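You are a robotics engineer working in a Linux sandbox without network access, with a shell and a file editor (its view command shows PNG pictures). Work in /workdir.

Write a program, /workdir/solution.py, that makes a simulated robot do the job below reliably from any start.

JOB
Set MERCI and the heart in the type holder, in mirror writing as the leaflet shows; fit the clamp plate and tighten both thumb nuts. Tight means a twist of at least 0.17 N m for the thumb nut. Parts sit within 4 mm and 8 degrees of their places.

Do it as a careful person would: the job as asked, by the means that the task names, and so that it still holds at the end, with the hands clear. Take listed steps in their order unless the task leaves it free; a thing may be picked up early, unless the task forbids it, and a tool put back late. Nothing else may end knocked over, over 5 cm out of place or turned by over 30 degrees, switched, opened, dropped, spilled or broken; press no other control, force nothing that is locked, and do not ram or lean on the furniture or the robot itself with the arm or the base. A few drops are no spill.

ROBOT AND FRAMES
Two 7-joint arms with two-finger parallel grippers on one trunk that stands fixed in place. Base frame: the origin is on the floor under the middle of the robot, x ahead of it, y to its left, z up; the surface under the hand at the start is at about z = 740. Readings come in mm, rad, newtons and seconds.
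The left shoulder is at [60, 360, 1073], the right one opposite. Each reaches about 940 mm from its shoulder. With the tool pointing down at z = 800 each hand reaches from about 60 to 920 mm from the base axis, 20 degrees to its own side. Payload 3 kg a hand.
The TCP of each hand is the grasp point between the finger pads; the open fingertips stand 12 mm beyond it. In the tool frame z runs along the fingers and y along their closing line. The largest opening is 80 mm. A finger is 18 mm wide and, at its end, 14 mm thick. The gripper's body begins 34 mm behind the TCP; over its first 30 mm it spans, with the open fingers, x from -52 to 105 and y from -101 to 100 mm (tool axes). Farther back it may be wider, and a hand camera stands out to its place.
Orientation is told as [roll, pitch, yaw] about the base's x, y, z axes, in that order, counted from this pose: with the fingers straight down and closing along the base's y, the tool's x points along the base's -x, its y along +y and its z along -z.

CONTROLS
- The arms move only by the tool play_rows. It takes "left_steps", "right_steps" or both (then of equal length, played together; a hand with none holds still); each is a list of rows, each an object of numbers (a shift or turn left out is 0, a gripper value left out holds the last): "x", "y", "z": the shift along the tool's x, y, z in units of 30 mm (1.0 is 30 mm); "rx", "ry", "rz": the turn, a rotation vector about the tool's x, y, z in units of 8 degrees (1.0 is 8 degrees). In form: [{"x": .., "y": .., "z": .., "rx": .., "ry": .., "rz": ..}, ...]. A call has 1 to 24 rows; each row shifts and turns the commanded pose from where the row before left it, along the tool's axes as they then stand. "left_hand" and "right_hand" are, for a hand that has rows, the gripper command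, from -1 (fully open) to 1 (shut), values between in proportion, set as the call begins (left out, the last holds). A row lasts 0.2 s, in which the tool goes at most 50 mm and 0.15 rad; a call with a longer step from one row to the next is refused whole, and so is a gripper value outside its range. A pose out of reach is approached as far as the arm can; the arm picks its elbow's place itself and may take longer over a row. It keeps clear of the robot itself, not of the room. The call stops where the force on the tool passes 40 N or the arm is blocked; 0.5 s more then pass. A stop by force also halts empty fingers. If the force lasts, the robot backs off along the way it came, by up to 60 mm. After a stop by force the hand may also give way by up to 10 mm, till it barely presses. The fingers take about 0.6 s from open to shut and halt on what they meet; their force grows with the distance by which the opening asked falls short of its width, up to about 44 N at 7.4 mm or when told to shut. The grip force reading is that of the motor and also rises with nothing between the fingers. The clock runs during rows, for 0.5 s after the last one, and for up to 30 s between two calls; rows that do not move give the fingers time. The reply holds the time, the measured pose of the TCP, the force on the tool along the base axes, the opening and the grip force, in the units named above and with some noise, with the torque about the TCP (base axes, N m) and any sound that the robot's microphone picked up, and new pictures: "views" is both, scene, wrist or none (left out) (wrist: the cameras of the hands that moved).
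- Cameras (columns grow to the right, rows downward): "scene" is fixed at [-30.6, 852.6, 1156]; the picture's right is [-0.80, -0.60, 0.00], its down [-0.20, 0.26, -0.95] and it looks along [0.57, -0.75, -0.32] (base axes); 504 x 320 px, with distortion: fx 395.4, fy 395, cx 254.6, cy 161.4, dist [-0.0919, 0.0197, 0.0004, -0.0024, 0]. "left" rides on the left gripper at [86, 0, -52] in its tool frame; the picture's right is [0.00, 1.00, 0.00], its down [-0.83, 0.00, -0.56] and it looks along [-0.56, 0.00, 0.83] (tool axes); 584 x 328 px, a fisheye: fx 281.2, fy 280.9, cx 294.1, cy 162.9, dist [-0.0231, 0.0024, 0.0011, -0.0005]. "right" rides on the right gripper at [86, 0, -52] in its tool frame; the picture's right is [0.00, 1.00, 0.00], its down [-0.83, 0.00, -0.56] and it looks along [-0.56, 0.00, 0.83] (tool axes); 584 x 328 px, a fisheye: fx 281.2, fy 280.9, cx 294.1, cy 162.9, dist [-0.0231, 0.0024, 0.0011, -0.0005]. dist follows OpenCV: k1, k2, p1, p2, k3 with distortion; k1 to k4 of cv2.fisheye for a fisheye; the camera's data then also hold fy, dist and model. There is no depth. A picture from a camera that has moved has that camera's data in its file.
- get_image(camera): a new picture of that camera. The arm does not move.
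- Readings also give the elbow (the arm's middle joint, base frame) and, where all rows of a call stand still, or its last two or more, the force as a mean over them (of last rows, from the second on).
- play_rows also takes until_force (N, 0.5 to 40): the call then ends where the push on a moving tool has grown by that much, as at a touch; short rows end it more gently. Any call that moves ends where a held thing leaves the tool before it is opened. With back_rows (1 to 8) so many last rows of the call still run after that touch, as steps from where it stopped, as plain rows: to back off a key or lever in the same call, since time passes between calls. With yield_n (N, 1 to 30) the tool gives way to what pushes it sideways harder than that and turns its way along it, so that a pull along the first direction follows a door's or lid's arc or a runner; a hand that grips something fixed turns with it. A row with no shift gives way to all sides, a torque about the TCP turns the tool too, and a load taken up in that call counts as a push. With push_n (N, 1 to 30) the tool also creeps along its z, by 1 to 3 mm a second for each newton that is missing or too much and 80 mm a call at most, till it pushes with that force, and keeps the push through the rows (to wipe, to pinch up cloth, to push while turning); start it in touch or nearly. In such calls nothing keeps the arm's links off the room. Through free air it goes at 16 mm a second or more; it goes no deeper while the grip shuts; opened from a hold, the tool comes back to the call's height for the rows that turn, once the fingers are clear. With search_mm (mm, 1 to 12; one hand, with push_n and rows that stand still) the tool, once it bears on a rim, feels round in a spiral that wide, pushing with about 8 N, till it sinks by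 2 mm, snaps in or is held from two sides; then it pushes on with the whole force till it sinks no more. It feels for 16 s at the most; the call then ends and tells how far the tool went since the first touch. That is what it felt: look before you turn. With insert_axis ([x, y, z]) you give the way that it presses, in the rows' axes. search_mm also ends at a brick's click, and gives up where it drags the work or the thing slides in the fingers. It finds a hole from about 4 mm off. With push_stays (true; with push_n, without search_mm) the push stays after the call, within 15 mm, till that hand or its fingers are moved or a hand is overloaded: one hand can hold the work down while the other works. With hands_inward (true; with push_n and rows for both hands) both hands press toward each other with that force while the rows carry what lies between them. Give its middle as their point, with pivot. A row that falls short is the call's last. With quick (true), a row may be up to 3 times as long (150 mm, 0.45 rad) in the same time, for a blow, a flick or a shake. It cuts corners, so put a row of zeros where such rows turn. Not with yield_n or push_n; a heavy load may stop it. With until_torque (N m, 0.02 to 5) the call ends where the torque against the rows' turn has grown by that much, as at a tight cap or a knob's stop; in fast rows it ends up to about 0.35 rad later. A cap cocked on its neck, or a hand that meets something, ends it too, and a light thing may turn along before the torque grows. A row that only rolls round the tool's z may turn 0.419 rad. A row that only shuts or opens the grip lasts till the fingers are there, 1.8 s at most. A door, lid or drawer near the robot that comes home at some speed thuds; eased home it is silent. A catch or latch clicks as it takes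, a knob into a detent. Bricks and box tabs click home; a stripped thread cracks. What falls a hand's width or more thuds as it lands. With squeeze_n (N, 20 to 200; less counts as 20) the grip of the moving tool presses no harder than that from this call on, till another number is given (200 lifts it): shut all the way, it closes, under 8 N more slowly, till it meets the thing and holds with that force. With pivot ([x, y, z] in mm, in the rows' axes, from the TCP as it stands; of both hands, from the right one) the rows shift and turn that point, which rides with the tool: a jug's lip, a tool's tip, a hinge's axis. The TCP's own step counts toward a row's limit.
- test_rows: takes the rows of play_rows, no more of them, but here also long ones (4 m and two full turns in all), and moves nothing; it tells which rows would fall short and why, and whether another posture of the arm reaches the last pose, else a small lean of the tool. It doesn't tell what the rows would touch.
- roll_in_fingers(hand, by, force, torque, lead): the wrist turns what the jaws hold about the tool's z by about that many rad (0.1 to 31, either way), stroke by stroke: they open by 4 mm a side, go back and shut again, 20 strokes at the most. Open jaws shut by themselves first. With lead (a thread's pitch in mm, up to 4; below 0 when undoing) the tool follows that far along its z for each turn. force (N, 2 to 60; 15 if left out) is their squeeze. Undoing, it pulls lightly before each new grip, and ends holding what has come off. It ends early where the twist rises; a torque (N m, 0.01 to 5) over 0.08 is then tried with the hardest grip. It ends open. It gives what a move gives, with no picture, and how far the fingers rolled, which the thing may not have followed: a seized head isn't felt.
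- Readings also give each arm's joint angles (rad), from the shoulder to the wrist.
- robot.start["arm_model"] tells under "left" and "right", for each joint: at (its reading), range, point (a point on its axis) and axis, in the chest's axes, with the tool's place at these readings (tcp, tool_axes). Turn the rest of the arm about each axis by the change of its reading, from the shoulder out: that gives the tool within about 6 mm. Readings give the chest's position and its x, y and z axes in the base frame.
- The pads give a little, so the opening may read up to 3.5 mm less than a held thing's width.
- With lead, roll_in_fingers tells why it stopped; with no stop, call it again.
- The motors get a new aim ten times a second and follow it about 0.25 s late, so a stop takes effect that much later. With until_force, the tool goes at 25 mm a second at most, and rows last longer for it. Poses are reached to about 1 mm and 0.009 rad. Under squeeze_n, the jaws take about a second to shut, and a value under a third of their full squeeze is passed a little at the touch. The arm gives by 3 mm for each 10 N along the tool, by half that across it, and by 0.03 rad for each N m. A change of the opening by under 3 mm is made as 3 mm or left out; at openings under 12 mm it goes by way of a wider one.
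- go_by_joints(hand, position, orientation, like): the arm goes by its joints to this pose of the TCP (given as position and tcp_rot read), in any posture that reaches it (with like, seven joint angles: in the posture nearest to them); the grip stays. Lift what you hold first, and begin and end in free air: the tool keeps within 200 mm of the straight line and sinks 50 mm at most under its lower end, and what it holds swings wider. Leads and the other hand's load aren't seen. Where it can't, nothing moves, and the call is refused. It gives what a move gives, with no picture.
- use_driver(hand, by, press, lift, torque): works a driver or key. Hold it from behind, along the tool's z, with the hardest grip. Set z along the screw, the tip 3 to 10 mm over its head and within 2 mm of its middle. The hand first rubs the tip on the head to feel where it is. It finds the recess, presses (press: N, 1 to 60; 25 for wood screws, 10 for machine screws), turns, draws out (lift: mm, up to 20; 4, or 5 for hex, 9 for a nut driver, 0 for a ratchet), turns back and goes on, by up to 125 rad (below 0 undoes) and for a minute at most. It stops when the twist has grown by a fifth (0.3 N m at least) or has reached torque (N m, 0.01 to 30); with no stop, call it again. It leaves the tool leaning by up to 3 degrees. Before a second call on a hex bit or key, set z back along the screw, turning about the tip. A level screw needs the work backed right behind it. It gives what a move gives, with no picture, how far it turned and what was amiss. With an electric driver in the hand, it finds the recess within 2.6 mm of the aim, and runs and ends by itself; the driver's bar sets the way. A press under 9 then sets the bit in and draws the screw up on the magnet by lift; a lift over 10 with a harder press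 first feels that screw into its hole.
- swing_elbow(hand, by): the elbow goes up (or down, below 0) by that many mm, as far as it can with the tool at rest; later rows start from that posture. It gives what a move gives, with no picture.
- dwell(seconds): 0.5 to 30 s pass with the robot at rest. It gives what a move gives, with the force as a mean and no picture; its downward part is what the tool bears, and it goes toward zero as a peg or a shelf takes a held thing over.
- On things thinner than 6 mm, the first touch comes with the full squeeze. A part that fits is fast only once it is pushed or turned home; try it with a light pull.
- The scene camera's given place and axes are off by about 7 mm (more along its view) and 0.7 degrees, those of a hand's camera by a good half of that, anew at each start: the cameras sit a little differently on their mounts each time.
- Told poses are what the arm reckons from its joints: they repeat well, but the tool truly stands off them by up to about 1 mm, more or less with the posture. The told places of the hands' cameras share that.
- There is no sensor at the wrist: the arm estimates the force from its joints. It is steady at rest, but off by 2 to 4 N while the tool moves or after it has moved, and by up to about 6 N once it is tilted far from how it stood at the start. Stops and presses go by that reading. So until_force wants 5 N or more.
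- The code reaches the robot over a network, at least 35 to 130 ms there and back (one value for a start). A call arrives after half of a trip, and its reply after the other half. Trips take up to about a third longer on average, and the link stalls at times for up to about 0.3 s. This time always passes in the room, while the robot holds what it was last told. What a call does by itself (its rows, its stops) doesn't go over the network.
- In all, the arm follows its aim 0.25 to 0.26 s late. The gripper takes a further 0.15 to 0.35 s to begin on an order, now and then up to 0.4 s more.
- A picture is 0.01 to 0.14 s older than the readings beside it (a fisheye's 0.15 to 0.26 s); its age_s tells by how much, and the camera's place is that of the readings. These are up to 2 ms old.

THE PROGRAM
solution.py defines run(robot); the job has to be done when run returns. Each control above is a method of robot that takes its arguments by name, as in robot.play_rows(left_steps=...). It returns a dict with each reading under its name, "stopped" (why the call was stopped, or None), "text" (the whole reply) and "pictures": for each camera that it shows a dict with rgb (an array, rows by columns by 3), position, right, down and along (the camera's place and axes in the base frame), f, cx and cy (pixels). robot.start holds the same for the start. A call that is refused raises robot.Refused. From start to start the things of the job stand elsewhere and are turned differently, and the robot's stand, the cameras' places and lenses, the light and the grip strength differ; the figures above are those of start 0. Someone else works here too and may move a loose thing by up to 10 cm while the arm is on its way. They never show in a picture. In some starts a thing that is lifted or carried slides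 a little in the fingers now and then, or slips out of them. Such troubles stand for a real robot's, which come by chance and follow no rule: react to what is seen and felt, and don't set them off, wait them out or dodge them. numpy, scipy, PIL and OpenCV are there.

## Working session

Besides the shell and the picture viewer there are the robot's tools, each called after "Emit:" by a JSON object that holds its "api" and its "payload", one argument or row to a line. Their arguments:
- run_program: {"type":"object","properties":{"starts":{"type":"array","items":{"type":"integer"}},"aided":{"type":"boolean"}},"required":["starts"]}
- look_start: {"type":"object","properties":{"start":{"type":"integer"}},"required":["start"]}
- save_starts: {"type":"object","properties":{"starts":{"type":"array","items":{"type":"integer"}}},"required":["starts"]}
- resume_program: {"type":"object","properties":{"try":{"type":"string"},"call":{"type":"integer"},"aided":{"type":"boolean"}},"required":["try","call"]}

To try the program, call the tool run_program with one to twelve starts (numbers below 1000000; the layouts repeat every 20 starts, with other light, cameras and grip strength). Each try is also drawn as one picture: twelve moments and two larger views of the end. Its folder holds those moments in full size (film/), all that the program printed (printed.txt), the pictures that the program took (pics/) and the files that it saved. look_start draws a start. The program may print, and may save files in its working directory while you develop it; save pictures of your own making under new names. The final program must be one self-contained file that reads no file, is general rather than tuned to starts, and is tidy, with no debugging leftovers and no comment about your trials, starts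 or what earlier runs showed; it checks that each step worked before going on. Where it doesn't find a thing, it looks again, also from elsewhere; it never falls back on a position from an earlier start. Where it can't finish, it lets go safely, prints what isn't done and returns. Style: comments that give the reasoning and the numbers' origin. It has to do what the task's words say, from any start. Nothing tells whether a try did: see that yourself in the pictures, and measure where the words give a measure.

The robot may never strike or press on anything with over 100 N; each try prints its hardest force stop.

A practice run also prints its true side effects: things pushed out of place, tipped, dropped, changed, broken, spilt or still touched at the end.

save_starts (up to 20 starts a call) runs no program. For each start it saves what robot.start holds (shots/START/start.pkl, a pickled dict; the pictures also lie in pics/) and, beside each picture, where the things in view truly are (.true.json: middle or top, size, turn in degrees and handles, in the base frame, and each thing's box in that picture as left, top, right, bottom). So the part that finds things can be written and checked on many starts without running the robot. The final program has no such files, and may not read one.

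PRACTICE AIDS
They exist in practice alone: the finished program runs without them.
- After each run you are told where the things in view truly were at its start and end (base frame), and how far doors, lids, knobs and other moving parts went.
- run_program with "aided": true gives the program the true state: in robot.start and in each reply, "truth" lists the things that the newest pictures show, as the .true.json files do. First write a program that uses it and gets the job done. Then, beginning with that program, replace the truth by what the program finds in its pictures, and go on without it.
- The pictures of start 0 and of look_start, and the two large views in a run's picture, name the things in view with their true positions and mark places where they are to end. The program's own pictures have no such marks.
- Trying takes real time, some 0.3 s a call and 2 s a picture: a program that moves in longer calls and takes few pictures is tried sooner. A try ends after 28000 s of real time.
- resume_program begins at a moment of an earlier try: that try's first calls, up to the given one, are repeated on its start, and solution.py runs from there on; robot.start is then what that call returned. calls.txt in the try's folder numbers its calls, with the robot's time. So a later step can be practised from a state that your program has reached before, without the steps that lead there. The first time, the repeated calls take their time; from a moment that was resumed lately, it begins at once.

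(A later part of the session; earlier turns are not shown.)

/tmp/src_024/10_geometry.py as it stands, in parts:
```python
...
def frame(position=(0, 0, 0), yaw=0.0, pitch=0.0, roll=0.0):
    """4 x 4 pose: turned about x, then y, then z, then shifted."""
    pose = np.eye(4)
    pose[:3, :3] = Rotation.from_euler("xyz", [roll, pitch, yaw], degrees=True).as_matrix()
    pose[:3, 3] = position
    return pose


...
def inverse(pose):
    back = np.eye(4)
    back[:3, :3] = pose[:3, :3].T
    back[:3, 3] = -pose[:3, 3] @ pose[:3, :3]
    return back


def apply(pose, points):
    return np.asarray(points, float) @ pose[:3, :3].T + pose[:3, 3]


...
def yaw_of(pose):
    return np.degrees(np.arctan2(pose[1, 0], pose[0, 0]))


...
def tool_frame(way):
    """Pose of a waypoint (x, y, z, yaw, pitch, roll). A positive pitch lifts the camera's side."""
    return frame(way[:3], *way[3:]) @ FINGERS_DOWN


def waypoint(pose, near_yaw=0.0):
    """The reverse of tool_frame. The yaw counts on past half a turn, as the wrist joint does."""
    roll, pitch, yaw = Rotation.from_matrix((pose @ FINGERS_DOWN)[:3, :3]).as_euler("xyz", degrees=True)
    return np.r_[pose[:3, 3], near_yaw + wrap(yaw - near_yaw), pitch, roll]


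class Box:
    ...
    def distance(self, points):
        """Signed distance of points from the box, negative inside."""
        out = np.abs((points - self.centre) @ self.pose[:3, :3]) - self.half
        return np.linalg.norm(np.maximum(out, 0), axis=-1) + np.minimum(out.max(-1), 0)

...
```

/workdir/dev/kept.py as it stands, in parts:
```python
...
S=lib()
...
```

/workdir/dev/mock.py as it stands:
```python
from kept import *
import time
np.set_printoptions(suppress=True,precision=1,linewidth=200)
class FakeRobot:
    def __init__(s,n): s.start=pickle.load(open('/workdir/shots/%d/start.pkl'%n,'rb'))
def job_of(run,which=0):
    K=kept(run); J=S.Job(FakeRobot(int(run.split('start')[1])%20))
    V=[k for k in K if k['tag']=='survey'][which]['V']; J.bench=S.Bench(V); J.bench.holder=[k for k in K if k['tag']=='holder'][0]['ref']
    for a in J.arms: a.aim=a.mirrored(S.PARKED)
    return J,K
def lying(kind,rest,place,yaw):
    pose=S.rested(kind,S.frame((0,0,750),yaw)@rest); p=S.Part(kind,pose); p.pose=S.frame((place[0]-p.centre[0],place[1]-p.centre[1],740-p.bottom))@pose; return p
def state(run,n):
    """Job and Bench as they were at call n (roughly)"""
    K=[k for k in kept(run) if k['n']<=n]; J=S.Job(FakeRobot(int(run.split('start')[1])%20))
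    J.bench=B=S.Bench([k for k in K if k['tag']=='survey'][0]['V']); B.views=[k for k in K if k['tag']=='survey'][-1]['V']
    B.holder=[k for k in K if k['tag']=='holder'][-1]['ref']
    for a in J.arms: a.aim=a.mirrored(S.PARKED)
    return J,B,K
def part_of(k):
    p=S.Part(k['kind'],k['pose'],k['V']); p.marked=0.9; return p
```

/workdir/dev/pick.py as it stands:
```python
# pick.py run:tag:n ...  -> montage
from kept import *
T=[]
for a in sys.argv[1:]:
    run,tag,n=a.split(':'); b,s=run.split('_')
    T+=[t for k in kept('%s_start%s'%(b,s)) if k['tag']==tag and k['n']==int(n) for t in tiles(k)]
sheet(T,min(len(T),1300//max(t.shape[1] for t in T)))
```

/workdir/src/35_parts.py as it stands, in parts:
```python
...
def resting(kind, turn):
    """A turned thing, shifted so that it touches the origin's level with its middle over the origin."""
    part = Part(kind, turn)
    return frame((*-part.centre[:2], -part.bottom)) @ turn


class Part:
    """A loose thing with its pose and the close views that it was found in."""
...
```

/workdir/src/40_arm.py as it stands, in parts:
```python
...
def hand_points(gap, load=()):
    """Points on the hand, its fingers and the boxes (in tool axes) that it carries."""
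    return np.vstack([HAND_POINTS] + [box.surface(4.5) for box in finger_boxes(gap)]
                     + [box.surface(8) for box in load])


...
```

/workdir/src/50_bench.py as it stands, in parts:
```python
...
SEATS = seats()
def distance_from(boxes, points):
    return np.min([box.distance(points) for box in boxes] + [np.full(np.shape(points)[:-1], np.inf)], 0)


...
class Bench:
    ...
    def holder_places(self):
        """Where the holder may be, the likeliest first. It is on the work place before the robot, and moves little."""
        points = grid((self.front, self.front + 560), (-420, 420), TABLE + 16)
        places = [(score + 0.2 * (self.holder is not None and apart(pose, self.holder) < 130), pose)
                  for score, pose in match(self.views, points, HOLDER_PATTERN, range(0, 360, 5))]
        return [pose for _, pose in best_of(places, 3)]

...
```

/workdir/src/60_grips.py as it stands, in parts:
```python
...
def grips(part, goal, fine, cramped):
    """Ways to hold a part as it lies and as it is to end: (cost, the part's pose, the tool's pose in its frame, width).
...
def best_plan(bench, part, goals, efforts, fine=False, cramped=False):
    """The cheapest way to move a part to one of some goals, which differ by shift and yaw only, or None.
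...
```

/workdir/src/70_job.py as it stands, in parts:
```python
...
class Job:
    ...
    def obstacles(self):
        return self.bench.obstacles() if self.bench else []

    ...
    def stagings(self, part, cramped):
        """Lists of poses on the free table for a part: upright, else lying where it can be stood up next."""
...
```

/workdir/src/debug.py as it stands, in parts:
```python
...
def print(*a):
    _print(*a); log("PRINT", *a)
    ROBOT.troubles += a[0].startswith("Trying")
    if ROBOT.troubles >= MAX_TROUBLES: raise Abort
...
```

Emit:
{"api": "run_program", "payload": {
  "starts": [4,10,14,18,9,13,2,12],
  "aided": true
}}

```text
start 4: the program ran to its end; ended at 1295 s after 785 calls; force stops 0; side effects: none; picture: runs/025_start4/film.png
truly, at the start (base frame, mm): type holder middle [463.0, 32.0, 757.0], turned -92.0 degrees; heart stamp middle [563.0, 159.0, 754.0], turned -125.0 degrees; letter i stamp middle [338.0, 53.0, 754.0], turned -115.0 degrees; letter c stamp middle [325.0, 255.0, 754.0], turned 89.0 degrees; letter r stamp middle [319.0, 191.0, 754.0], turned 171.0 degrees; letter e stamp middle [340.0, 10.0, 754.0], turned 136.0 degrees; letter m stamp middle [357.0, 431.0, 754.0], turned -18.0 degrees; clamp plate middle [386.0, -218.0, 756.0], turned -92.0 degrees; thumb nut middle [301.0, -133.0, 751.0], turned -47.0 degrees; thumb nut middle [495.0, -158.0, 746.0], turned -166.0 degrees; letter a stamp middle [424.0, 311.0, 760.0], turned -90.0 degrees; letter l stamp middle [486.0, 259.0, 760.0], turned -90.0 degrees; type board middle [455.0, 285.0, 743.0], turned -90.0 degrees; small flower middle [434.0, 627.0, 758.0], turned -22.0 degrees; small flower middle [368.0, 593.0, 758.0], turned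 -56.0 degrees; small peg board middle [400.0, 660.0, 750.0], turned -90.0 degrees
truly, at the end (base frame, mm): type holder middle [463.0, 30.0, 757.0], turned -92.0 degrees; heart stamp middle [414.0, 66.0, 766.0], turned -92.0 degrees; letter i stamp middle [413.0, 50.0, 766.0], turned -92.0 degrees; letter c stamp middle [413.0, 37.0, 766.0], turned -92.0 degrees; letter r stamp middle [412.0, 22.0, 766.0], turned -92.0 degrees; letter e stamp middle [412.0, 9.0, 766.0], turned -92.0 degrees; letter m stamp middle [411.0, -7.0, 766.0], turned -92.0 degrees; clamp plate middle [412.0, 32.0, 762.0], turned -92.0 degrees; thumb nut middle [346.0, 118.0, 752.0], turned 165.0 degrees; thumb nut middle [411.0, -37.0, 776.0], turned -178.0 degrees; small flower middle [368.0, 659.0, 758.0], turned -73.0 degrees; small flower middle [367.0, 725.0, 758.0], turned -90.0 degrees; keychain bar middle [465.0, -770.0, 814.0], turned -90.0 degrees; small flower middle [368.0, 593.0, 758.0], turned -56.0 degrees; small flower middle [434.0, 692.0, 758.0], turned -39.0 degrees; new bead middle [428.0, -641.0, 757.0], turned -90.0 degrees
Trying to set the stamp M: not all stamps and nuts were found.
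Trying to set the stamp E: the left arm did not get where it was sent (injected drop).
Trying to set the stamp E: the E does not sit right.
Trying to set the stamp C: the C does not sit right.
Trying to put thumb nut 1 on its stud: the right arm did not get where it was sent (injected drop).
Trying to put thumb nut 2 on its stud: the right arm did not get where it was sent (injected drop).
Trying to put thumb nut 2 on its stud: the left arm did not get where it was sent (injected drop).
Trying to put thumb nut 2 on its stud: no hand can take the nut.
Trying to put thumb nut 2 on its stud: no hand can take the nut.
Trying to put thumb nut 2 on its stud: no hand can take the nut.
Trying to put thumb nut 2 on its stud: no hand can take the nut.
Trying to put thumb nut 2 on its stud: no hand can take the nut.
Trying to put thumb nut 2 on its stud: no hand can take the nut.
Not done: put thumb nut 2 on its stud; tighten thumb nut 1; tighten thumb nut 2.

start 10: the program ran to its end; ended at 1032 s after 629 calls; force stops 0; side effects: none; picture: runs/025_start10/film.png
truly, at the start (base frame, mm): type holder middle [424.0, 84.0, 757.0], turned -162.0 degrees; heart stamp middle [565.0, 393.0, 754.0], turned 73.0 degrees; letter i stamp middle [395.0, 211.0, 754.0], turned -43.0 degrees; letter c stamp middle [517.0, 220.0, 754.0], turned -30.0 degrees; letter r stamp middle [301.0, 355.0, 754.0], turned 80.0 degrees; letter e stamp middle [494.0, 306.0, 754.0], turned 79.0 degrees; letter m stamp middle [283.0, 258.0, 754.0], turned 48.0 degrees; clamp plate middle [413.0, -131.0, 756.0], turned -94.0 degrees; thumb nut middle [511.0, -81.0, 746.0], turned -180.0 degrees; thumb nut middle [252.0, -229.0, 746.0], turned -43.0 degrees; letter a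 stamp middle [374.0, 361.0, 760.0], turned -90.0 degrees; letter l stamp middle [436.0, 309.0, 760.0], turned -90.0 degrees; leaflet middle [716.0, 91.0, 873.0], turned -110.0 degrees; type board middle [405.0, 335.0, 743.0], turned -90.0 degrees; clamp rest middle [383.0, -129.0, 747.0], turned -94.0 degrees; small flower middle [384.0, 677.0, 758.0], turned -22.0 degrees
truly, at the end (base frame, mm): type holder middle [414.0, 81.0, 757.0], turned -162.0 degrees; heart stamp middle [433.0, 141.0, 766.0], turned -162.0 degrees; letter i stamp middle [417.0, 136.0, 766.0], turned 18.0 degrees; letter c stamp middle [404.0, 132.0, 766.0], turned -162.0 degrees; letter r stamp middle [390.0, 127.0, 766.0], turned -162.0 degrees; letter e stamp middle [377.0, 123.0, 766.0], turned -162.0 degrees; letter m stamp middle [362.0, 118.0, 766.0], turned -162.0 degrees; clamp plate middle [398.0, 130.0, 762.0], turned -162.0 degrees; thumb nut middle [333.0, 109.0, 776.0], turned -146.0 degrees; thumb nut middle [463.0, 150.0, 776.0], turned -36.0 degrees; letter l stamp middle [436.0, 309.0, 760.0], turned -90.0 degrees; type board middle [405.0, 335.0, 743.0], turned -90.0 degrees; letter a stamp middle [374.0, 361.0, 760.0], turned -90.0 degrees; leaflet middle [716.0, 91.0, 873.0], turned -110.0 degrees; clamp rest middle [383.0, -129.0, 747.0], turned -94.0 degrees
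Trying to set the stamp M: the M is not where it was.
Trying to set the stamp C: the right arm did not get where it was sent (injected drop).
Trying to set the stamp I: the right arm did not get where it was sent (injected drop).
Trying to set the stamp I: the I is not where it was.
Trying to set the stamp I: the I has slid in the fingers.
Trying to put thumb nut 1 on its stud: the left arm did not get where it was sent (injected drop).
Trying to put thumb nut 2 on its stud: the left arm did not get where it was sent (injected drop).
ABORTED

start 14: the program ran to its end; ended at 500 s after 302 calls; force stops 0; side effects: none; picture: runs/025_start14/film.png
truly, at the start (base frame, mm): type holder middle [599.0, -95.0, 757.0], turned -93.0 degrees; heart stamp middle [575.0, 368.0, 754.0], turned 145.0 degrees; letter i stamp middle [547.0, 105.0, 760.0], turned 47.0 degrees; letter c stamp middle [747.0, 323.0, 754.0], turned 51.0 degrees; letter r stamp middle [687.0, 107.0, 754.0], turned 38.0 degrees; letter e stamp middle [429.0, 253.0, 754.0], turned 88.0 degrees; letter m stamp middle [468.0, 70.0, 754.0], turned -83.0 degrees; clamp plate middle [561.0, -331.0, 756.0], turned -96.0 degrees; thumb nut middle [473.0, -99.0, 746.0], turned -80.0 degrees; thumb nut middle [460.0, -339.0, 749.0], turned -156.0 degrees; letter a stamp middle [543.0, 172.0, 760.0], turned -89.0 degrees; clamp rest middle [531.0, -328.0, 747.0], turned -96.0 degrees; type board middle [575.0, 147.0, 743.0], turned -89.0 degrees; letter l stamp middle [606.0, 121.0, 760.0], turned -89.0 degrees; small flower middle [468.0, 493.0, 758.0], turned -56.0 degrees; small flower middle [534.0, 526.0, 758.0], turned -22.0 degrees
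truly, at the end (base frame, mm): type holder middle [600.0, -105.0, 757.0], turned -92.0 degrees; heart stamp middle [550.0, -67.0, 766.0], turned -92.0 degrees; letter i stamp middle [549.0, -84.0, 766.0], turned 89.0 degrees; letter c stamp middle [549.0, -97.0, 766.0], turned -92.0 degrees; letter r stamp middle [548.0, -112.0, 766.0], turned -92.0 degrees; letter e stamp middle [549.0, -125.0, 766.0], turned -92.0 degrees; letter m stamp middle [548.0, -141.0, 766.0], turned -92.0 degrees; clamp plate middle [549.0, -104.0, 762.0], turned -92.0 degrees; thumb nut middle [551.0, -35.0, 776.0], turned -84.0 degrees; thumb nut middle [547.0, -171.0, 776.0], turned -112.0 degrees; letter l stamp middle [606.0, 121.0, 760.0], turned -89.0 degrees; type board middle [575.0, 147.0, 743.0], turned -89.0 degrees; letter a stamp middle [543.0, 172.0, 760.0], turned -89.0 degrees; leaflet middle [836.0, 11.0, 873.0], turned -94.0 degrees; clamp rest middle [532.0, -328.0, 747.0], turned -96.0 degrees; small flower middle [467.0, 625.0, 758.0], turned -90.0 degrees
Trying to set the stamp M: the left arm did not get where it was sent (injected drop).
ABORTED

start 18: the program ran to its end; ended at 1207 s after 714 calls; force stops 0; side effects: none; picture: runs/025_start18/film.png
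truly, at the start (base frame, mm): type holder middle [544.0, 6.0, 757.0], turned -86.0 degrees; heart stamp middle [486.0, 449.0, 758.0], turned -169.0 degrees; letter i stamp middle [402.0, 42.0, 754.0], turned -16.0 degrees; letter c stamp middle [370.0, 347.0, 754.0], turned -138.0 degrees; letter r stamp middle [535.0, 185.0, 754.0], turned -151.0 degrees; letter e stamp middle [389.0, 179.0, 754.0], turned 125.0 degrees; letter m stamp middle [591.0, 147.0, 754.0], turned 94.0 degrees; clamp plate middle [451.0, -201.0, 756.0], turned -70.0 degrees; thumb nut middle [572.0, -158.0, 746.0], turned 5.0 degrees; thumb nut middle [406.0, -15.0, 746.0], turned 70.0 degrees; letter l stamp middle [556.0, 303.0, 760.0], turned -90.0 degrees; letter a stamp middle [494.0, 356.0, 760.0], turned -90.0 degrees; type board middle [525.0, 329.0, 743.0], turned -90.0 degrees; clamp rest middle [423.0, -211.0, 747.0], turned -70.0 degrees; leaflet middle [800.0, 41.0, 873.0], turned -92.0 degrees; small bead middle [478.0, -479.0, 754.0], turned -90.0 degrees
truly, at the end (base frame, mm): type holder middle [544.0, 5.0, 757.0], turned -87.0 degrees; heart stamp middle [492.0, 38.0, 766.0], turned -87.0 degrees; letter i stamp middle [493.0, 21.0, 766.0], turned -87.0 degrees; letter c stamp middle [494.0, 8.0, 766.0], turned -87.0 degrees; letter r stamp middle [495.0, -7.0, 766.0], turned -87.0 degrees; letter e stamp middle [495.0, -20.0, 766.0], turned -87.0 degrees; letter m stamp middle [496.0, -36.0, 766.0], turned -87.0 degrees; clamp plate middle [494.0, 2.0, 762.0], turned -87.0 degrees; thumb nut middle [497.0, -66.0, 776.0], turned -13.0 degrees; thumb nut middle [490.0, 70.0, 776.0], turned 76.0 degrees; letter l stamp middle [556.0, 303.0, 760.0], turned -90.0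 degrees; type board middle [525.0, 329.0, 743.0], turned -90.0 degrees; letter a stamp middle [494.0, 356.0, 760.0], turned -90.0 degrees; clamp rest middle [423.0, -211.0, 747.0], turned -70.0 degrees; leaflet middle [800.0, 41.0, 873.0], turned -92.0 degrees; small flower middle [417.0, 659.0, 758.0], turned -73.0 degrees
Trying to set the stamp M: the right arm did not get where it was sent (injected drop).
Trying to set the stamp M: the right arm did not get where it was sent (injected drop).
Trying to set the stamp R: the right arm did not get where it was sent (stopped in row 4 (right hand): the held thing left the tool; the commanded pose is now the measured one).
Trying to set the stamp R: the left arm did not get where it was sent (injected drop).
Trying to set the stamp R: the left arm did not get where it was sent (injected drop).
Trying to set the stamp C: the left arm did not get where it was sent (injected drop).
Trying to fit the clamp plate: the left arm did not get where it was sent (stopped in row 3 (left hand): the held thing left the tool; the commanded pose is now the measured one).
ABORTED

start 9: the program ran to its end; ended at 909 s after 573 calls; force stops 0; side effects: none; picture: runs/025_start9/film.png
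truly, at the start (base frame, mm): type holder middle [485.0, 63.0, 757.0], turned -176.0 degrees; heart stamp middle [614.0, 191.0, 754.0], turned -3.0 degrees; letter i stamp middle [375.0, 267.0, 754.0], turned 3.0 degrees; letter c stamp middle [532.0, 284.0, 760.0], turned -146.0 degrees; letter r stamp middle [380.0, 396.0, 754.0], turned -149.0 degrees; letter e stamp middle [455.0, 415.0, 760.0], turned -77.0 degrees; letter m stamp middle [597.0, 413.0, 754.0], turned -75.0 degrees; clamp plate middle [525.0, -137.0, 756.0], turned -93.0 degrees; thumb nut middle [405.0, -282.0, 746.0], turned -103.0 degrees; thumb nut middle [623.0, -168.0, 746.0], turned -172.0 degrees; letter a stamp middle [467.0, 366.0, 760.0], turned -88.0 degrees; letter l stamp middle [530.0, 316.0, 760.0], turned -88.0 degrees; type board middle [498.0, 341.0, 743.0], turned -88.0 degrees; clamp rest middle [495.0, -136.0, 747.0], turned -93.0 degrees; leaflet middle [774.0, 147.0, 873.0], turned -94.0 degrees; small flower middle [418.0, 643.0, 758.0], turned -56.0 degrees
truly, at the end (base frame, mm): type holder middle [485.0, 63.0, 757.0], turned -176.0 degrees; heart stamp middle [614.0, 191.0, 754.0], turned -3.0 degrees; letter i stamp middle [375.0, 267.0, 754.0], turned 3.0 degrees; letter c stamp middle [532.0, 284.0, 760.0], turned -146.0 degrees; letter r stamp middle [380.0, 396.0, 754.0], turned -149.0 degrees; letter e stamp middle [489.0, 114.0, 762.0], turned -79.0 degrees; letter m stamp middle [444.0, 111.0, 766.0], turned -177.0 degrees; clamp plate middle [525.0, -137.0, 756.0], turned -93.0 degrees; thumb nut middle [405.0, -282.0, 746.0], turned -103.0 degrees; thumb nut middle [623.0, -168.0, 746.0], turned -172.0 degrees; small flower middle [418.0, 643.0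, 758.0], turned -56.0 degrees; small flower middle [418.0, 709.0, 758.0], turned -73.0 degrees; keychain bar middle [515.0, -720.0, 814.0], turned -90.0 degrees; small flower middle [417.0, 775.0, 758.0], turned -90.0 degrees; small flower middle [484.0, 676.0, 758.0], turned -22.0 degrees; small peg board middle [450.0, 710.0, 750.0], turned -90.0 degrees
Trying to set the stamp M: the left arm did not get where it was sent (injected drop).
Trying to set the stamp E: the left arm did not get where it was sent (injected drop).
Trying to set the stamp E: the left arm did not get where it was sent (injected drop).
Trying to set the stamp E: not all stamps and nuts were found.
Trying to set the stamp E: no hand can take the E.
Trying to set the stamp E: no hand can take the E.
Trying to set the stamp E: no hand can get a close look at a thing.
Trying to set the stamp E: no hand can get a close look at a thing.
Trying to set the stamp E: no hand can get a close look at a thing.
Not done: set the stamp E; set the stamp R; set the stamp C; set the stamp I; set the stamp heart; fit the clamp plate; put thumb nut 1 on its stud; put thumb nut 2 on its stud; tighten thumb nut 1; tighten thumb nut 2.

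start 13: the program ran to its end; ended at 1139 s after 682 calls; force stops 0; side effects: none; picture: runs/025_start13/film.png
truly, at the start (base frame, mm): type holder middle [466.0, 2.0, 757.0], turned -86.0 degrees; heart stamp middle [544.0, 400.0, 754.0], turned -147.0 degrees; letter i stamp middle [326.0, -54.0, 754.0], turned -32.0 degrees; letter c stamp middle [686.0, 230.0, 754.0], turned -26.0 degrees; letter r stamp middle [567.0, 251.0, 754.0], turned 119.0 degrees; letter e stamp middle [538.0, 141.0, 754.0], turned 8.0 degrees; letter m stamp middle [530.0, 201.0, 754.0], turned -162.0 degrees; clamp plate middle [505.0, -292.0, 756.0], turned -100.0 degrees; thumb nut middle [362.0, -233.0, 746.0], turned -78.0 degrees; thumb nut middle [546.0, -152.0, 746.0], turned -164.0 degrees; leaflet middle [707.0, -45.0, 873.0], turned -88.0 degrees; letter l stamp middle [486.0, 209.0, 760.0], turned -90.0 degrees; letter a stamp middle [424.0, 261.0, 760.0], turned -90.0 degrees; type board middle [455.0, 235.0, 743.0], turned -90.0 degrees; clamp rest middle [476.0, -286.0, 747.0], turned -100.0 degrees; small flower middle [434.0, 577.0, 758.0], turned -22.0 degrees
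truly, at the end (base frame, mm): type holder middle [466.0, -1.0, 757.0], turned -86.0 degrees; heart stamp middle [412.0, 32.0, 766.0], turned -86.0 degrees; letter i stamp middle [414.0, 15.0, 766.0], turned -86.0 degrees; letter c stamp middle [415.0, 2.0, 766.0], turned -86.0 degrees; letter r stamp middle [416.0, -13.0, 766.0], turned -86.0 degrees; letter e stamp middle [417.0, -26.0, 766.0], turned -86.0 degrees; letter m stamp middle [418.0, -42.0, 766.0], turned -86.0 degrees; clamp plate middle [415.0, -5.0, 762.0], turned -86.0 degrees; thumb nut middle [410.0, 64.0, 776.0], turned -92.0 degrees; thumb nut middle [420.0, -72.0, 776.0], turned -117.0 degrees; letter l stamp middle [486.0, 209.0, 760.0], turned -90.0 degrees; type board middle [455.0, 235.0, 743.0], turned -90.0 degrees; letter a stamp middle [424.0, 261.0, 760.0], turned -90.0 degrees; leaflet middle [707.0, -45.0, 873.0], turned -88.0 degrees; clamp rest middle [476.0, -286.0, 747.0], turned -100.0 degrees; new bead middle [428.0, -691.0, 757.0], turned -90.0 degrees
Trying to set the stamp M: the left arm did not get where it was sent (stopped in row 4 (left hand): the held thing left the tool; the commanded pose is now the measured one).
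Trying to set the stamp E: the left arm did not get where it was sent (stopped in row 3 (left hand): the held thing left the tool; the commanded pose is now the measured one).
Trying to set the stamp R: the right arm did not get where it was sent (None).
Trying to set the stamp R: the R does not sit right.
Trying to set the stamp C: the left arm did not get where it was sent (injected drop).
Trying to set the stamp C: not all stamps and nuts were found.
Trying to fit the clamp plate: the right arm did not get where it was sent (injected drop).
Trying to put thumb nut 2 on its stud: the right arm did not get where it was sent (injected drop).
ABORTED

start 2: the program ran to its end; ended at 376 s after 236 calls; force stops 0; side effects: none; picture: runs/025_start2/film.png
truly, at the start (base frame, mm): type holder middle [589.0, -143.0, 757.0], turned -173.0 degrees; heart stamp middle [467.0, 122.0, 754.0], turned -144.0 degrees; letter i stamp middle [649.0, 94.0, 760.0], turned 76.0 degrees; letter c stamp middle [658.0, 11.0, 760.0], turned -149.0 degrees; letter r stamp middle [498.0, 52.0, 754.0], turned 101.0 degrees; letter e stamp middle [719.0, 6.0, 754.0], turned 48.0 degrees; letter m stamp middle [594.0, 264.0, 754.0], turned 9.0 degrees; clamp plate middle [596.0, -409.0, 756.0], turned -73.0 degrees; thumb nut middle [743.0, -392.0, 746.0], turned 124.0 degrees; thumb nut middle [658.0, -272.0, 746.0], turned -179.0 degrees; letter a stamp middle [574.0, 111.0, 760.0], turned -90.0 degrees; letter l stamp middle [636.0, 59.0, 760.0], turned -90.0 degrees; type board middle [605.0, 85.0, 743.0], turned -90.0 degrees; clamp rest middle [568.0, -418.0, 747.0], turned -73.0 degrees; small flower middle [584.0, 426.0, 758.0], turned -22.0 degrees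; small flower middle [518.0, 393.0, 758.0], turned -56.0 degrees
truly, at the end (base frame, mm): type holder middle [586.0, -143.0, 757.0], turned -173.0 degrees; heart stamp middle [615.0, -89.0, 766.0], turned -174.0 degrees; letter i stamp middle [599.0, -91.0, 766.0], turned 7.0 degrees; letter c stamp middle [586.0, -92.0, 766.0], turned -173.0 degrees; letter r stamp middle [572.0, -94.0, 766.0], turned -173.0 degrees; letter e stamp middle [558.0, -95.0, 766.0], turned -173.0 degrees; letter m stamp middle [543.0, -98.0, 766.0], turned -173.0 degrees; clamp plate middle [580.0, -93.0, 762.0], turned 6.0 degrees; thumb nut middle [513.0, -101.0, 776.0], turned 115.0 degrees; thumb nut middle [648.0, -85.0, 776.0], turned 178.0 degrees; letter l stamp middle [636.0, 59.0, 760.0], turned -90.0 degrees; type board middle [605.0, 85.0, 743.0], turned -90.0 degrees; letter a stamp middle [574.0, 111.0, 760.0], turned -90.0 degrees; leaflet middle [885.0, -103.0, 873.0], turned -100.0 degrees; clamp rest middle [568.0, -418.0, 747.0], turned -73.0 degrees; small flower middle [517.0, 525.0, 758.0], turned -90.0 degrees
ABORTED

start 12: the program ran to its end; ended at 1353 s after 797 calls; force stops 0; side effects: none; picture: runs/025_start12/film.png
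truly, at the start (base frame, mm): type holder middle [332.0, 72.0, 757.0], turned 93.0 degrees; heart stamp middle [390.0, 432.0, 754.0], turned -30.0 degrees; letter i stamp middle [298.0, 268.0, 754.0], turned -37.0 degrees; letter c stamp middle [555.0, 238.0, 754.0], turned -112.0 degrees; letter r stamp middle [453.0, 41.0, 754.0], turned -9.0 degrees; letter e stamp middle [384.0, 479.0, 754.0], turned -156.0 degrees; letter m stamp middle [247.0, -72.0, 754.0], turned 126.0 degrees; clamp plate middle [433.0, -133.0, 756.0], turned -85.0 degrees; thumb nut middle [271.0, -213.0, 746.0], turned -9.0 degrees; thumb nut middle [521.0, -243.0, 746.0], turned 161.0 degrees; letter l stamp middle [436.0, 259.0, 760.0], turned -90.0 degrees; leaflet middle [685.0, -67.0, 873.0], turned -96.0 degrees; letter a stamp middle [374.0, 311.0, 760.0], turned -90.0 degrees; type board middle [405.0, 285.0, 743.0], turned -90.0 degrees; clamp rest middle [404.0, -136.0, 747.0], turned -85.0 degrees; twine reel middle [820.0, -370.0, 770.0], turned 20.0 degrees
truly, at the end (base frame, mm): type holder middle [332.0, 72.0, 757.0], turned 93.0 degrees; heart stamp middle [385.0, 38.0, 766.0], turned 93.0 degrees; letter i stamp middle [384.0, 56.0, 766.0], turned -87.0 degrees; letter c stamp middle [383.0, 69.0, 766.0], turned 93.0 degrees; letter r stamp middle [382.0, 84.0, 766.0], turned 93.0 degrees; letter e stamp middle [382.0, 97.0, 766.0], turned 93.0 degrees; letter m stamp middle [381.0, 113.0, 766.0], turned 93.0 degrees; clamp plate middle [383.0, 74.0, 762.0], turned -87.0 degrees; thumb nut middle [386.0, 7.0, 776.0], turned 3.0 degrees; thumb nut middle [379.0, 143.0, 776.0], turned -149.0 degrees; clamp rest middle [404.0, -136.0, 747.0], turned -85.0 degrees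; letter l stamp middle [436.0, 259.0, 760.0], turned -90.0 degrees; type board middle [405.0, 285.0, 743.0], turned -90.0 degrees; leaflet middle [685.0, -67.0, 873.0], turned -96.0 degrees; letter a stamp middle [374.0, 311.0, 760.0], turned -90.0 degrees; small flower middle [384.0, 692.0, 758.0], turned -39.0 degrees
Trying to set the stamp M: the right arm did not get where it was sent (stopped in row 4 (right hand): the held thing left the tool; the commanded pose is now the measured one).
Trying to set the stamp M: the left arm did not get where it was sent (injected drop).
Trying to set the stamp E: the left arm did not get where it was sent (injected drop).
Trying to set the stamp E: the left arm did not get where it was sent (injected drop).
Trying to set the stamp E: the left arm did not get where it was sent (stopped in row 3 (left hand): the held thing left the tool; the commanded pose is now the measured one).
Trying to set the stamp R: the right arm did not get where it was sent (stopped in row 4 (right hand): the held thing left the tool; the commanded pose is now the measured one).
Trying to set the stamp R: the left arm did not get where it was sent (injected drop).
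Trying to set the stamp R: the right arm did not get where it was sent (injected drop).
Trying to set the stamp R: the right arm did not get where it was sent (None).
ABORTED
```

```bash
cd /workdir && grep -h -E ' miss ' runs/025_*/log.txt | cut -c1-420 | grep -v 'injected\|left the tool' | head -5; echo; grep -A12 'INJECTED DROP nut' runs/025_start4/log.txt | tail -14 | cut -c1-200; grep -E 'examine|PRINT' runs/025_start4/log.txt | tail -12 | cut -c1-200; echo; grep -A60 'INJECTED DROP E' runs/025_start9/log.txt | tail -62 | grep -v 'in place\|find holder\|unwind'| cut -c1-250
```

```text
 208   358 miss [-0.3 0.3 1.2 -0.2 -0.2 -0.2] [419.5 136.9 824.8 18.7 0.0 -0.0] [60.0 31.8 -5.9 113.0 4.9 35.4 32.5] 9, 0.5] right_mean force: [-3.58, 0.87, 0.44] right_moment: [-0.05, -0.24, 0.07] right_finger_gap: 0.0 right_finger_force: 17.4 right_joint angles: [1.047, 0.555, -0.103, 1.972, 0.086, 0.618, 0.567] right_elbow: [185.1, -159.0, 1298.2] right joints allow a turn about the tool's z of: [2.094, -4.887] ch
 279   458 miss [-0.2 0.1 5.8 0.1 -0.1 0.0] [433.1 141.1 809.5 19.4 0.0 -0.0] [57.0 34.5 -3.7 110.1 3.5 35.4 31.7] .3, 0.2] right_mean force: [-1.62, -1.45, 0.35] right_moment: [0.2, -0.05, 0.18] right_finger_gap: 0.0 right_finger_force: 17.1 right_joint angles: [0.995, 0.602, -0.065, 1.922, 0.061, 0.618, 0.553] right_elbow: [198.8, -156.0, 1287.1] right joints allow a turn about the tool's z of: [2.094, -4.887] ches
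 494   800 miss [61.0 -73.0 -2.7 -9.5 0.0 -0.1] [328.8 137.5 809.6 -181.7 -0.0 0.0] [17.8 16.5 20.6 147.0 -18.7 18.4 -135.7] -0.9] right_mean force: [-1.84, 0.67, -0.92] right_moment: [-0.07, -0.2, 0.12] right_finger_gap: 30.4 right_finger_force: 0.2 right_joint angles: [0.065, -0.623, -0.759, 2.367, -0.435, 1.281, -0.113] right_elbow: [-72.0, -425.1, 1365.2] left joints allow a turn about the tool's z of: [1.745, -5
 563   921 miss [-3.1 0.6 -1.0 -0.3 0.2 0.0] [252.9 -228.7 802.1 18.8 0.0 -0.0] [95.3 38.4 -23.5 110.4 25.1 36.3 74.4]  -0.5] right_mean force: [-1.45, 0.66, -0.53] right_moment: [-0.09, -0.12, 0.2] right_finger_gap: 33.3 right_finger_force: 0.0 right_joint angles: [0.068, -0.623, -0.764, 2.365, -0.435, 1.283, -0.112] right_elbow: [-72.0, -426.1, 1364.0] left joints allow a turn about the tool's z of: [5.76, -0.873] 
 114   220 miss [-0.2 0.2 -0.8 -0.1 -0.3 0.1] [248.1 -72.7 819.9 126.3 10.0 -0.0] [-8.1 7.5 60.7 160.7 -41.8 24.2 -34.0] nger_force: 25.3 right_joint angles: [-0.141, 0.131, 1.059, 2.805, -0.73, 0.422, -0.593] right_elbow: [151.0, -300.1, 1380.9] right joints allow a turn about the tool's z of: [2.793, -3.316] chest position: [0.0, 0.2, 1073.0] chest axes: [[1.0, -0.0001, 0.0], [0.0001, 1.0, 0.0], [0.0, 0.0, 1.0]] st

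--
 540   900 INJECTED DROP nut [384.2 101.5 808.3] holder frame [-68.6 -29.6 68.3]
 542   906    stopped: play_rows injected drop
 542   906 miss [0.5 -0.2 -0.3 -0.0 0.0 0.2] [383.7 101.7 808.6 -71.7 -0.0 0.0] [11.2 13.6 23.2 152.2 -20.0 16.1 -18.5] , 0.1] right_mean force: [-0.66, 0.41, 0.09] right_moment: [-0.02, -0.07, 0.13] 
 542   906 PRINT Trying to put thumb nut 2 on its stud: the left arm did not get where it was sent (injected drop).
 576   949 find holder 0.90 [412.9 32.2 740.0] -91.55
 576   949 in place M 0.00 0.88 [0.6 -1.0 -0.0 -0.0 0.0 -0.8]
 576   949 in place E 0.00 0.87 [0.2 -0.6 -0.0 0.0 0.0 -0.0]
 576   949 in place R 0.00 0.93 [0.2 -0.6 -0.0 -0.0 0.0 -0.8]
 576   949 in place C 0.00 0.92 [-0.2 -0.4 -0.0 0.0 -0.0 0.8]
 576   949 in place I 0.00 0.91 [0.0 -0.4 -0.0 0.0 0.0 0.0]
 576   949 in place heart 0.00 0.93 [1.8 -0.0 -0.0 0.0 -0.0 0.0]
 576   949 in place plate 0.70 0.00 [0.3 -0.9 -0.0 -0.0 -0.0 -0.4]
 576   949 in place nut 1 0.78 0.00 [0.2 -0.5 5.6 0.0 -0.0 -0.0]
 590   981 PRINT Trying to put thumb nut 2 on its stud: no hand can take the nut.
 629  1044 examine [412.0 -35.0 750.0] L False 0.00 0.64 [411.5 -15.6 751.1] 15.15 98.05
 629  1044 PRINT Trying to put thumb nut 2 on its stud: no hand can take the nut.
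 667  1103 examine [412.0 -41.0 750.0] heart False 0.00 0.61 [412.1 -31.3 773.3] 129.46 0.00
 667  1103 PRINT Trying to put thumb nut 2 on its stud: no hand can take the nut.
 705  1162 examine [415.0 -32.0 750.0] L False 0.00 0.69 [404.2 -27.1 745.0] 152.48 90.00
 705  1162 PRINT Trying to put thumb nut 2 on its stud: no hand can take the nut.
 743  1223 examine [412.0 -35.0 750.0] L False 0.00 0.61 [410.8 -27.4 745.0] 174.56 90.00
 743  1223 PRINT Trying to put thumb nut 2 on its stud: no hand can take the nut.
 781  1283 examine [412.0 -38.0 750.0] heart False 0.00 0.66 [411.2 -31.9 780.3] 129.64 0.00
 781  1283 PRINT Trying to put thumb nut 2 on its stud: no hand can take the nut.
 785  1295 PRINT Not done: put thumb nut 2 on its stud; tighten thumb nut 1; tighten thumb nut 2.

 264   433 swing left [551.2 -89.5 823.9 -150.0 -15.0 -0.0] [359.8 310.9 1193.0] [269.7 187.4 1254.5]
 265   435 examine [532.0 -98.0 750.0] heart False 0.49 0.62 [535.9 -107.2 748.3] -173.90 50.81
 269   442 examine [529.0 -179.0 750.0] L False 0.00 0.47 [522.8 -202.3 717.0] 69.09 48.14
 273   449 examine [448.0 418.0 750.0] E True 0.87 0.92 [453.3 416.8 759.8] -81.55 0.00
 273   449 STEP set the stamp E
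 273   449 plan E {'fine': True} left [452.6 421.2 770.5 -81.6 -0.0 0.0] [467.9 112.1 776.5 -176.3 -0.0 -0.0] [-4.5 0.0 24.5]
 276   453 last look E True 0.85 0.93 [1.3 0.2 -0.0 0.0 -0.0 -0.0]
 279   457 grip 17.40 18.00 [0.3 -0.1 -0.6 -0.0 0.0 -0.2]
 281   460 hold E 0.92 [0.7 0.0 0.0 -0.0 -0.0 0.0] 17.40
 283   460 INJECTED DROP E [467.8 112.1 819.9] holder frame [12.6 0.0 79.9]
 285   465    stopped: play_rows injected drop
 285   465 miss [0.7 -0.0 -0.0 -0.1 -0.0 0.1] [467.1 112.1 819.9 -176.3 0.0 -0.0] [19.8 16.9 10.3 141.4 -7.7 22.1 -139.6] , -0.7] right_mean force: [-0.73, -0.5, -0.62] right_moment: [-0.14, 0.0, -0.05] right_finger_gap: 30.2 right_finger_force: 0.1 
 285   465 PRINT Trying to set the stamp E: the left arm did not get where it was sent (injected drop).
 322   518 swing right [340.2 -670.1 1119.8 -20.0 0.0 0.0] [-115.9 -531.1 1288.0] [22.0 -317.8 1394.6]
 332   535 swing left [487.7 113.1 807.1 -90.0 -15.0 0.0] [288.0 428.9 1296.1] [220.0 265.4 1341.6]
 333   537 examine [493.0 118.0 750.0] A False 0.74 0.00 [490.0 114.0 756.3] 91.28 83.46
 341   549 examine [532.0 -98.0 750.0] heart False 0.21 0.79 [528.5 -105.3 763.1] 162.23 98.05
 341   549 PRINT Trying to set the stamp E: not all stamps and nuts were found.
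 376   600 swing right [339.9 -670.0 1119.8 -20.0 0.0 0.0] [-113.3 -512.9 1304.1] [21.7 -317.5 1394.5]
 384   616 swing left [488.8 112.5 810.6 -180.1 -15.0 0.1] [311.0 429.9 1270.0] [237.6 264.6 1330.0]
 387   621 examine [493.0 118.0 750.0] E True 0.67 0.75 [489.1 113.3 762.0] -91.14 88.18
 391   628 examine [532.0 -95.0 750.0] nut False 0.41 0.46 [534.4 -89.5 773.9] 57.81 0.00
 391   628 STEP set the stamp E
 391   628 PRINT Trying to set the stamp E: no hand can take the E.
 430   688 examine [493.0 127.0 750.0] heart False 0.46 0.00 [508.2 115.4 687.0] 106.76 90.00
 434   694 examine [532.0 -98.0 750.0] heart True 0.65 0.67 [526.6 -103.0 741.6] 172.22 0.00
 445   715 examine [529.0 -179.0 750.0] L False 0.00 0.45 [523.3 -166.8 731.9] 104.61 90.00
 445   715 STEP set the stamp E
 445   715 PRINT Trying to set the stamp E: no hand can take the E.
 480   770 swing right [340.3 -670.1 1119.7 -19.9 -0.0 0.1] [-105.9 -495.0 1319.1] [21.9 -317.7 1394.6]
 486   781 PRINT Trying to set the stamp E: no hand can get a close look at a thing.
 489   786 swing left [340.0 670.1 1120.0 20.0 0.0 -0.0] [-106.9 498.0 1318.0] [21.9 317.7 1394.6]
 522   831 swing right [340.4 -670.1 1119.8 -20.0 -0.0 0.0] [-111.0 -512.1 1306.0] [21.9 -317.8 1394.6]
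 528   841 PRINT Trying to set the stamp E: no hand can get a close look at a thing.
 531   847 swing left [339.9 670.0 1119.9 20.0 -0.1 0.0] [-91.0 456.0 1346.1] [21.5 317.2 1394.5]
 564   893 swing right [339.8 -670.0 1120.1 -20.0 0.0 0.0] [-112.1 -506.0 1309.0] [21.6 -317.4 1394.5]
 569   901 PRINT Trying to set the stamp E: no hand can get a close look at a thing.
 572   907 swing left [339.7 669.8 1120.2 20.1 -0.1 -0.0] [-107.1 487.9 1323.0] [21.4 317.1 1394.4]
 573   909 PRINT Not done: set the stamp E; set the stamp R; set the stamp C; set the stamp I; set the stamp heart; fit the clamp plate; put thumb nut 1 on its stud; put thumb nut 2 on its stud; tighten thumb nut 1; tighten thumb nut 2.
 573   909 real time 800.95 in calls 645.15 MB 506
```

```bash
cd /workdir && grep -E 'examine' runs/025_start4/log.txt | sed -n '/^ 5[0-9][0-9]/p' | cut -c1-200; sed -n '/^ 576/,/^ 590/p' runs/025_start4/log.txt | tail -5 | cut -c1-200; cd dev && python3 pick.py 025_4:examine:590 025_9:examine:333 025_9:examine:387 025_9:examine:434 025_9:examine:265
```

```text
 521   861 examine [412.0 -38.0 750.0] heart False 0.00 0.66 [410.9 -31.4 778.4] 136.30 0.00
 525   870 examine [337.0 -41.0 750.0] nut True 0.85 0.91 [334.6 -39.9 745.5] 5.73 0.00
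 580   958 examine [412.0 -32.0 750.0] L False 0.00 0.62 [403.3 -3.0 738.0] 23.47 98.05
 590   981 examine [343.0 118.0 750.0] nut True 0.85 0.00 [346.1 117.5 752.0] 169.91 90.00
 576   949 in place plate 0.70 0.00 [0.3 -0.9 -0.0 -0.0 -0.0 -0.4]
 576   949 in place nut 1 0.78 0.00 [0.2 -0.5 5.6 0.0 -0.0 -0.0]
 576   949 in place nut 2 0.16 0.00 [0.3 0.0 -0.0 0.0 0.0 0.0]
 580   958 examine [412.0 -32.0 750.0] L False 0.00 0.62 [403.3 -3.0 738.0] 23.47 98.05
 590   981 examine [343.0 118.0 750.0] nut True 0.85 0.00 [346.1 117.5 752.0] 169.91 90.00
```

View /workdir/pics/m1.png

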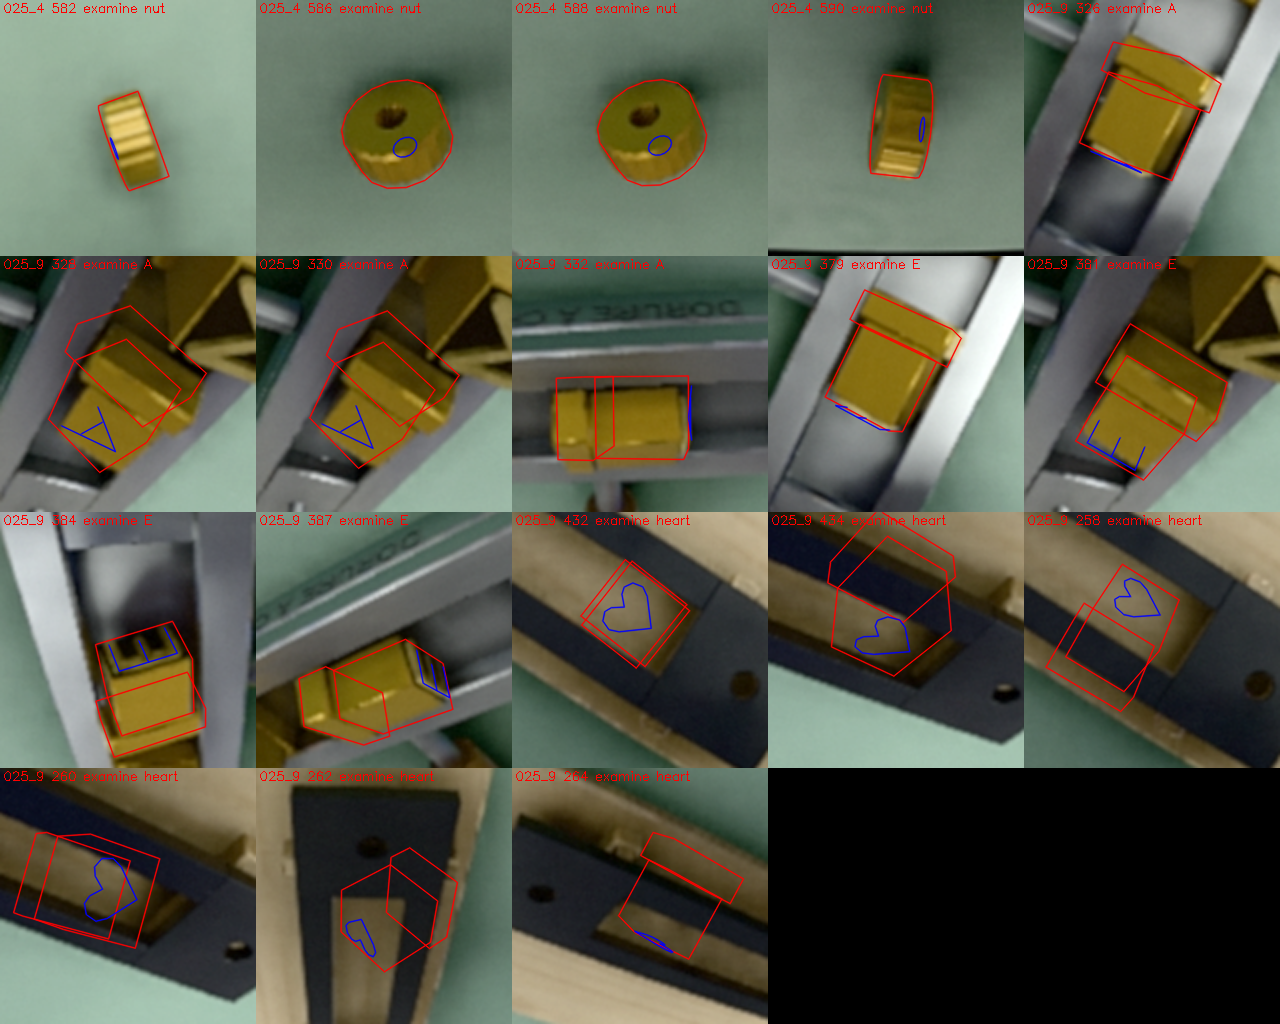

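```bash
cd /workdir && sed -n '/^ 445/,/^ 489/p' runs/025_start9/log.txt | cut -c1-250; sed -n 476,490p runs/025_start9/calls.txt; cd dev; cat > t39.py <<'EOF'
from mock import *
for n in (480,522):
    J,B,K=state('025_start9',n)
    print(n,B.holder[:3,3],[(p[:3,3],round(S.yaw_of(p))) for p in B.holder_places()])
EOF
python3 t39.py
```

```text
 445   715 examine [529.0 -179.0 750.0] L False 0.00 0.45 [523.3 -166.8 731.9] 104.61 90.00
 445   715 STEP set the stamp E
 445   715 PRINT Trying to set the stamp E: no hand can take the E.
 478   762 find holder 0.93 [480.9 113.0 740.0] -176.34
 478   762 in place M 0.00 0.93 [-1.0 -0.5 0.0 -0.0 0.0 -0.8]
 478   762 in place E 0.00 0.22 [-9.8 -2.8 0.0 0.0 -0.0 6.5]
 480   770 swing right [340.3 -670.1 1119.7 -19.9 -0.0 0.1] [-105.9 -495.0 1319.1] [21.9 -317.7 1394.6]
 481   772 unwind right [340.3 -670.1 1119.7 -19.9 -0.0 0.1] [-8.4 -4.3 0.1 23.8 0.1 11.9 -5.0]
 486   781 PRINT Trying to set the stamp E: no hand can get a close look at a thing.
 489   786 swing left [340.0 670.1 1120.0 20.0 0.0 -0.0] [-106.9 498.0 1318.0] [21.9 317.7 1394.6]
476 760.0 s play_rows
477 760.4 s test_rows
478 762.5 s play_rows
479 765.2 s test_rows
480 769.7 s play_rows
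481 772.0 s swing_elbow
482 774.1 s go_by_joints
483 774.2 s test_rows
484 778.1 s play_rows
485 778.5 s test_rows
486 780.6 s play_rows
487 782.5 s play_rows
488 782.6 s test_rows
489 786.4 s play_rows
490 788.3 s swing_elbow
480 [480.9 113.  740. ] [(array([480., 114., 740.]), -175), (array([537., 210., 740.]), 5), (array([486., -66., 740.]), 0)]
522 [481.  112.9 740. ] [(array([477., 114., 740.]), -175), (array([537., 207., 740.]), 5), (array([486., -66., 740.]), 0)]
```

```bash
cd /workdir/dev; cat > t40.py <<'EOF'
from mock import *
from collections import Counter
J,B,K=state('025_start9',391)
for n in 'M': B.fitted[n]=S.Part(n,B.holder@S.SEATS[n])
p=part_of([k for k in K if k['tag']=='examine' and k['n']==387][0]); B.loose=[p]
print(S.inverse(B.holder)@p.pose*[10,10,10,1],p.bottom)
def show(J,p):
    for cramped in (False,True):
        t=time.time()
        for i,goals in enumerate(J.stagings(p,cramped)):
            pl=S.best_plan(J.bench,p,goals,J.efforts,cramped=cramped)
            if pl:
                pts=S.apply(S.tool_frame(pl.pick),S.hand_points(pl.opening))
                print(cramped,i,pl.arm.side,pl.pick,pl.place,pl.grip[:3,3],pl.width,'gap %.1f'%S.distance_from(J.bench.obstacles(p,0.0)[1:],pts).min(),'%.0fs'%(time.time()-t)); return
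        print(cramped,'none %.0fs'%(time.time()-t))
if __name__=='__main__':
  show(J,p)
  things=B.obstacles(p,0.0)[1:]
  for rest in [S.frame()]+[S.frame(pitch=90)@S.frame(yaw=s) for s in (0,90,180,270)]:
    G=list(S.grips(p,S.frame((0,0,740))@S.resting('E',rest),False,True)); print(len(G))
    R=[]
    for c,q,g,w in G:
        way=S.waypoint(q@g); pts=S.apply(q@g,S.hand_points(w+5)); d=[b.distance(pts).min() for b in things]
        R.append((round(min(d),1),int(np.argmin(d)),round(c,2),way,g[:3,3],w))
    for r in sorted(R,key=lambda r:-r[0])[:3]: print('  ',*r)
EOF
python3 t40.py
```

```text
[[  0.3  -0.2 -10.    5.9]
 [  3.2   9.5  -0.1   0.4]
 [  9.5  -3.2   0.3  21.6]
 [  0.    0.    0.    1. ]] 752.0
False none 1s
True none 1s
0
0
0
62
   -2.6 5 3.36 [ 507.7  110.5  774.9 -173.9   -3.9  -18.9] [13.   0.  32.5] 18.0
   -2.6 5 3.36 [507.7 110.5 774.9   6.1   3.9  18.9] [13.  -0.  32.5] 18.0
   -2.7 5 3.01 [ 504.2  110.2  774.8 -176.5    3.7  -18.9] [13.  0. 29.] 18.0
0
```

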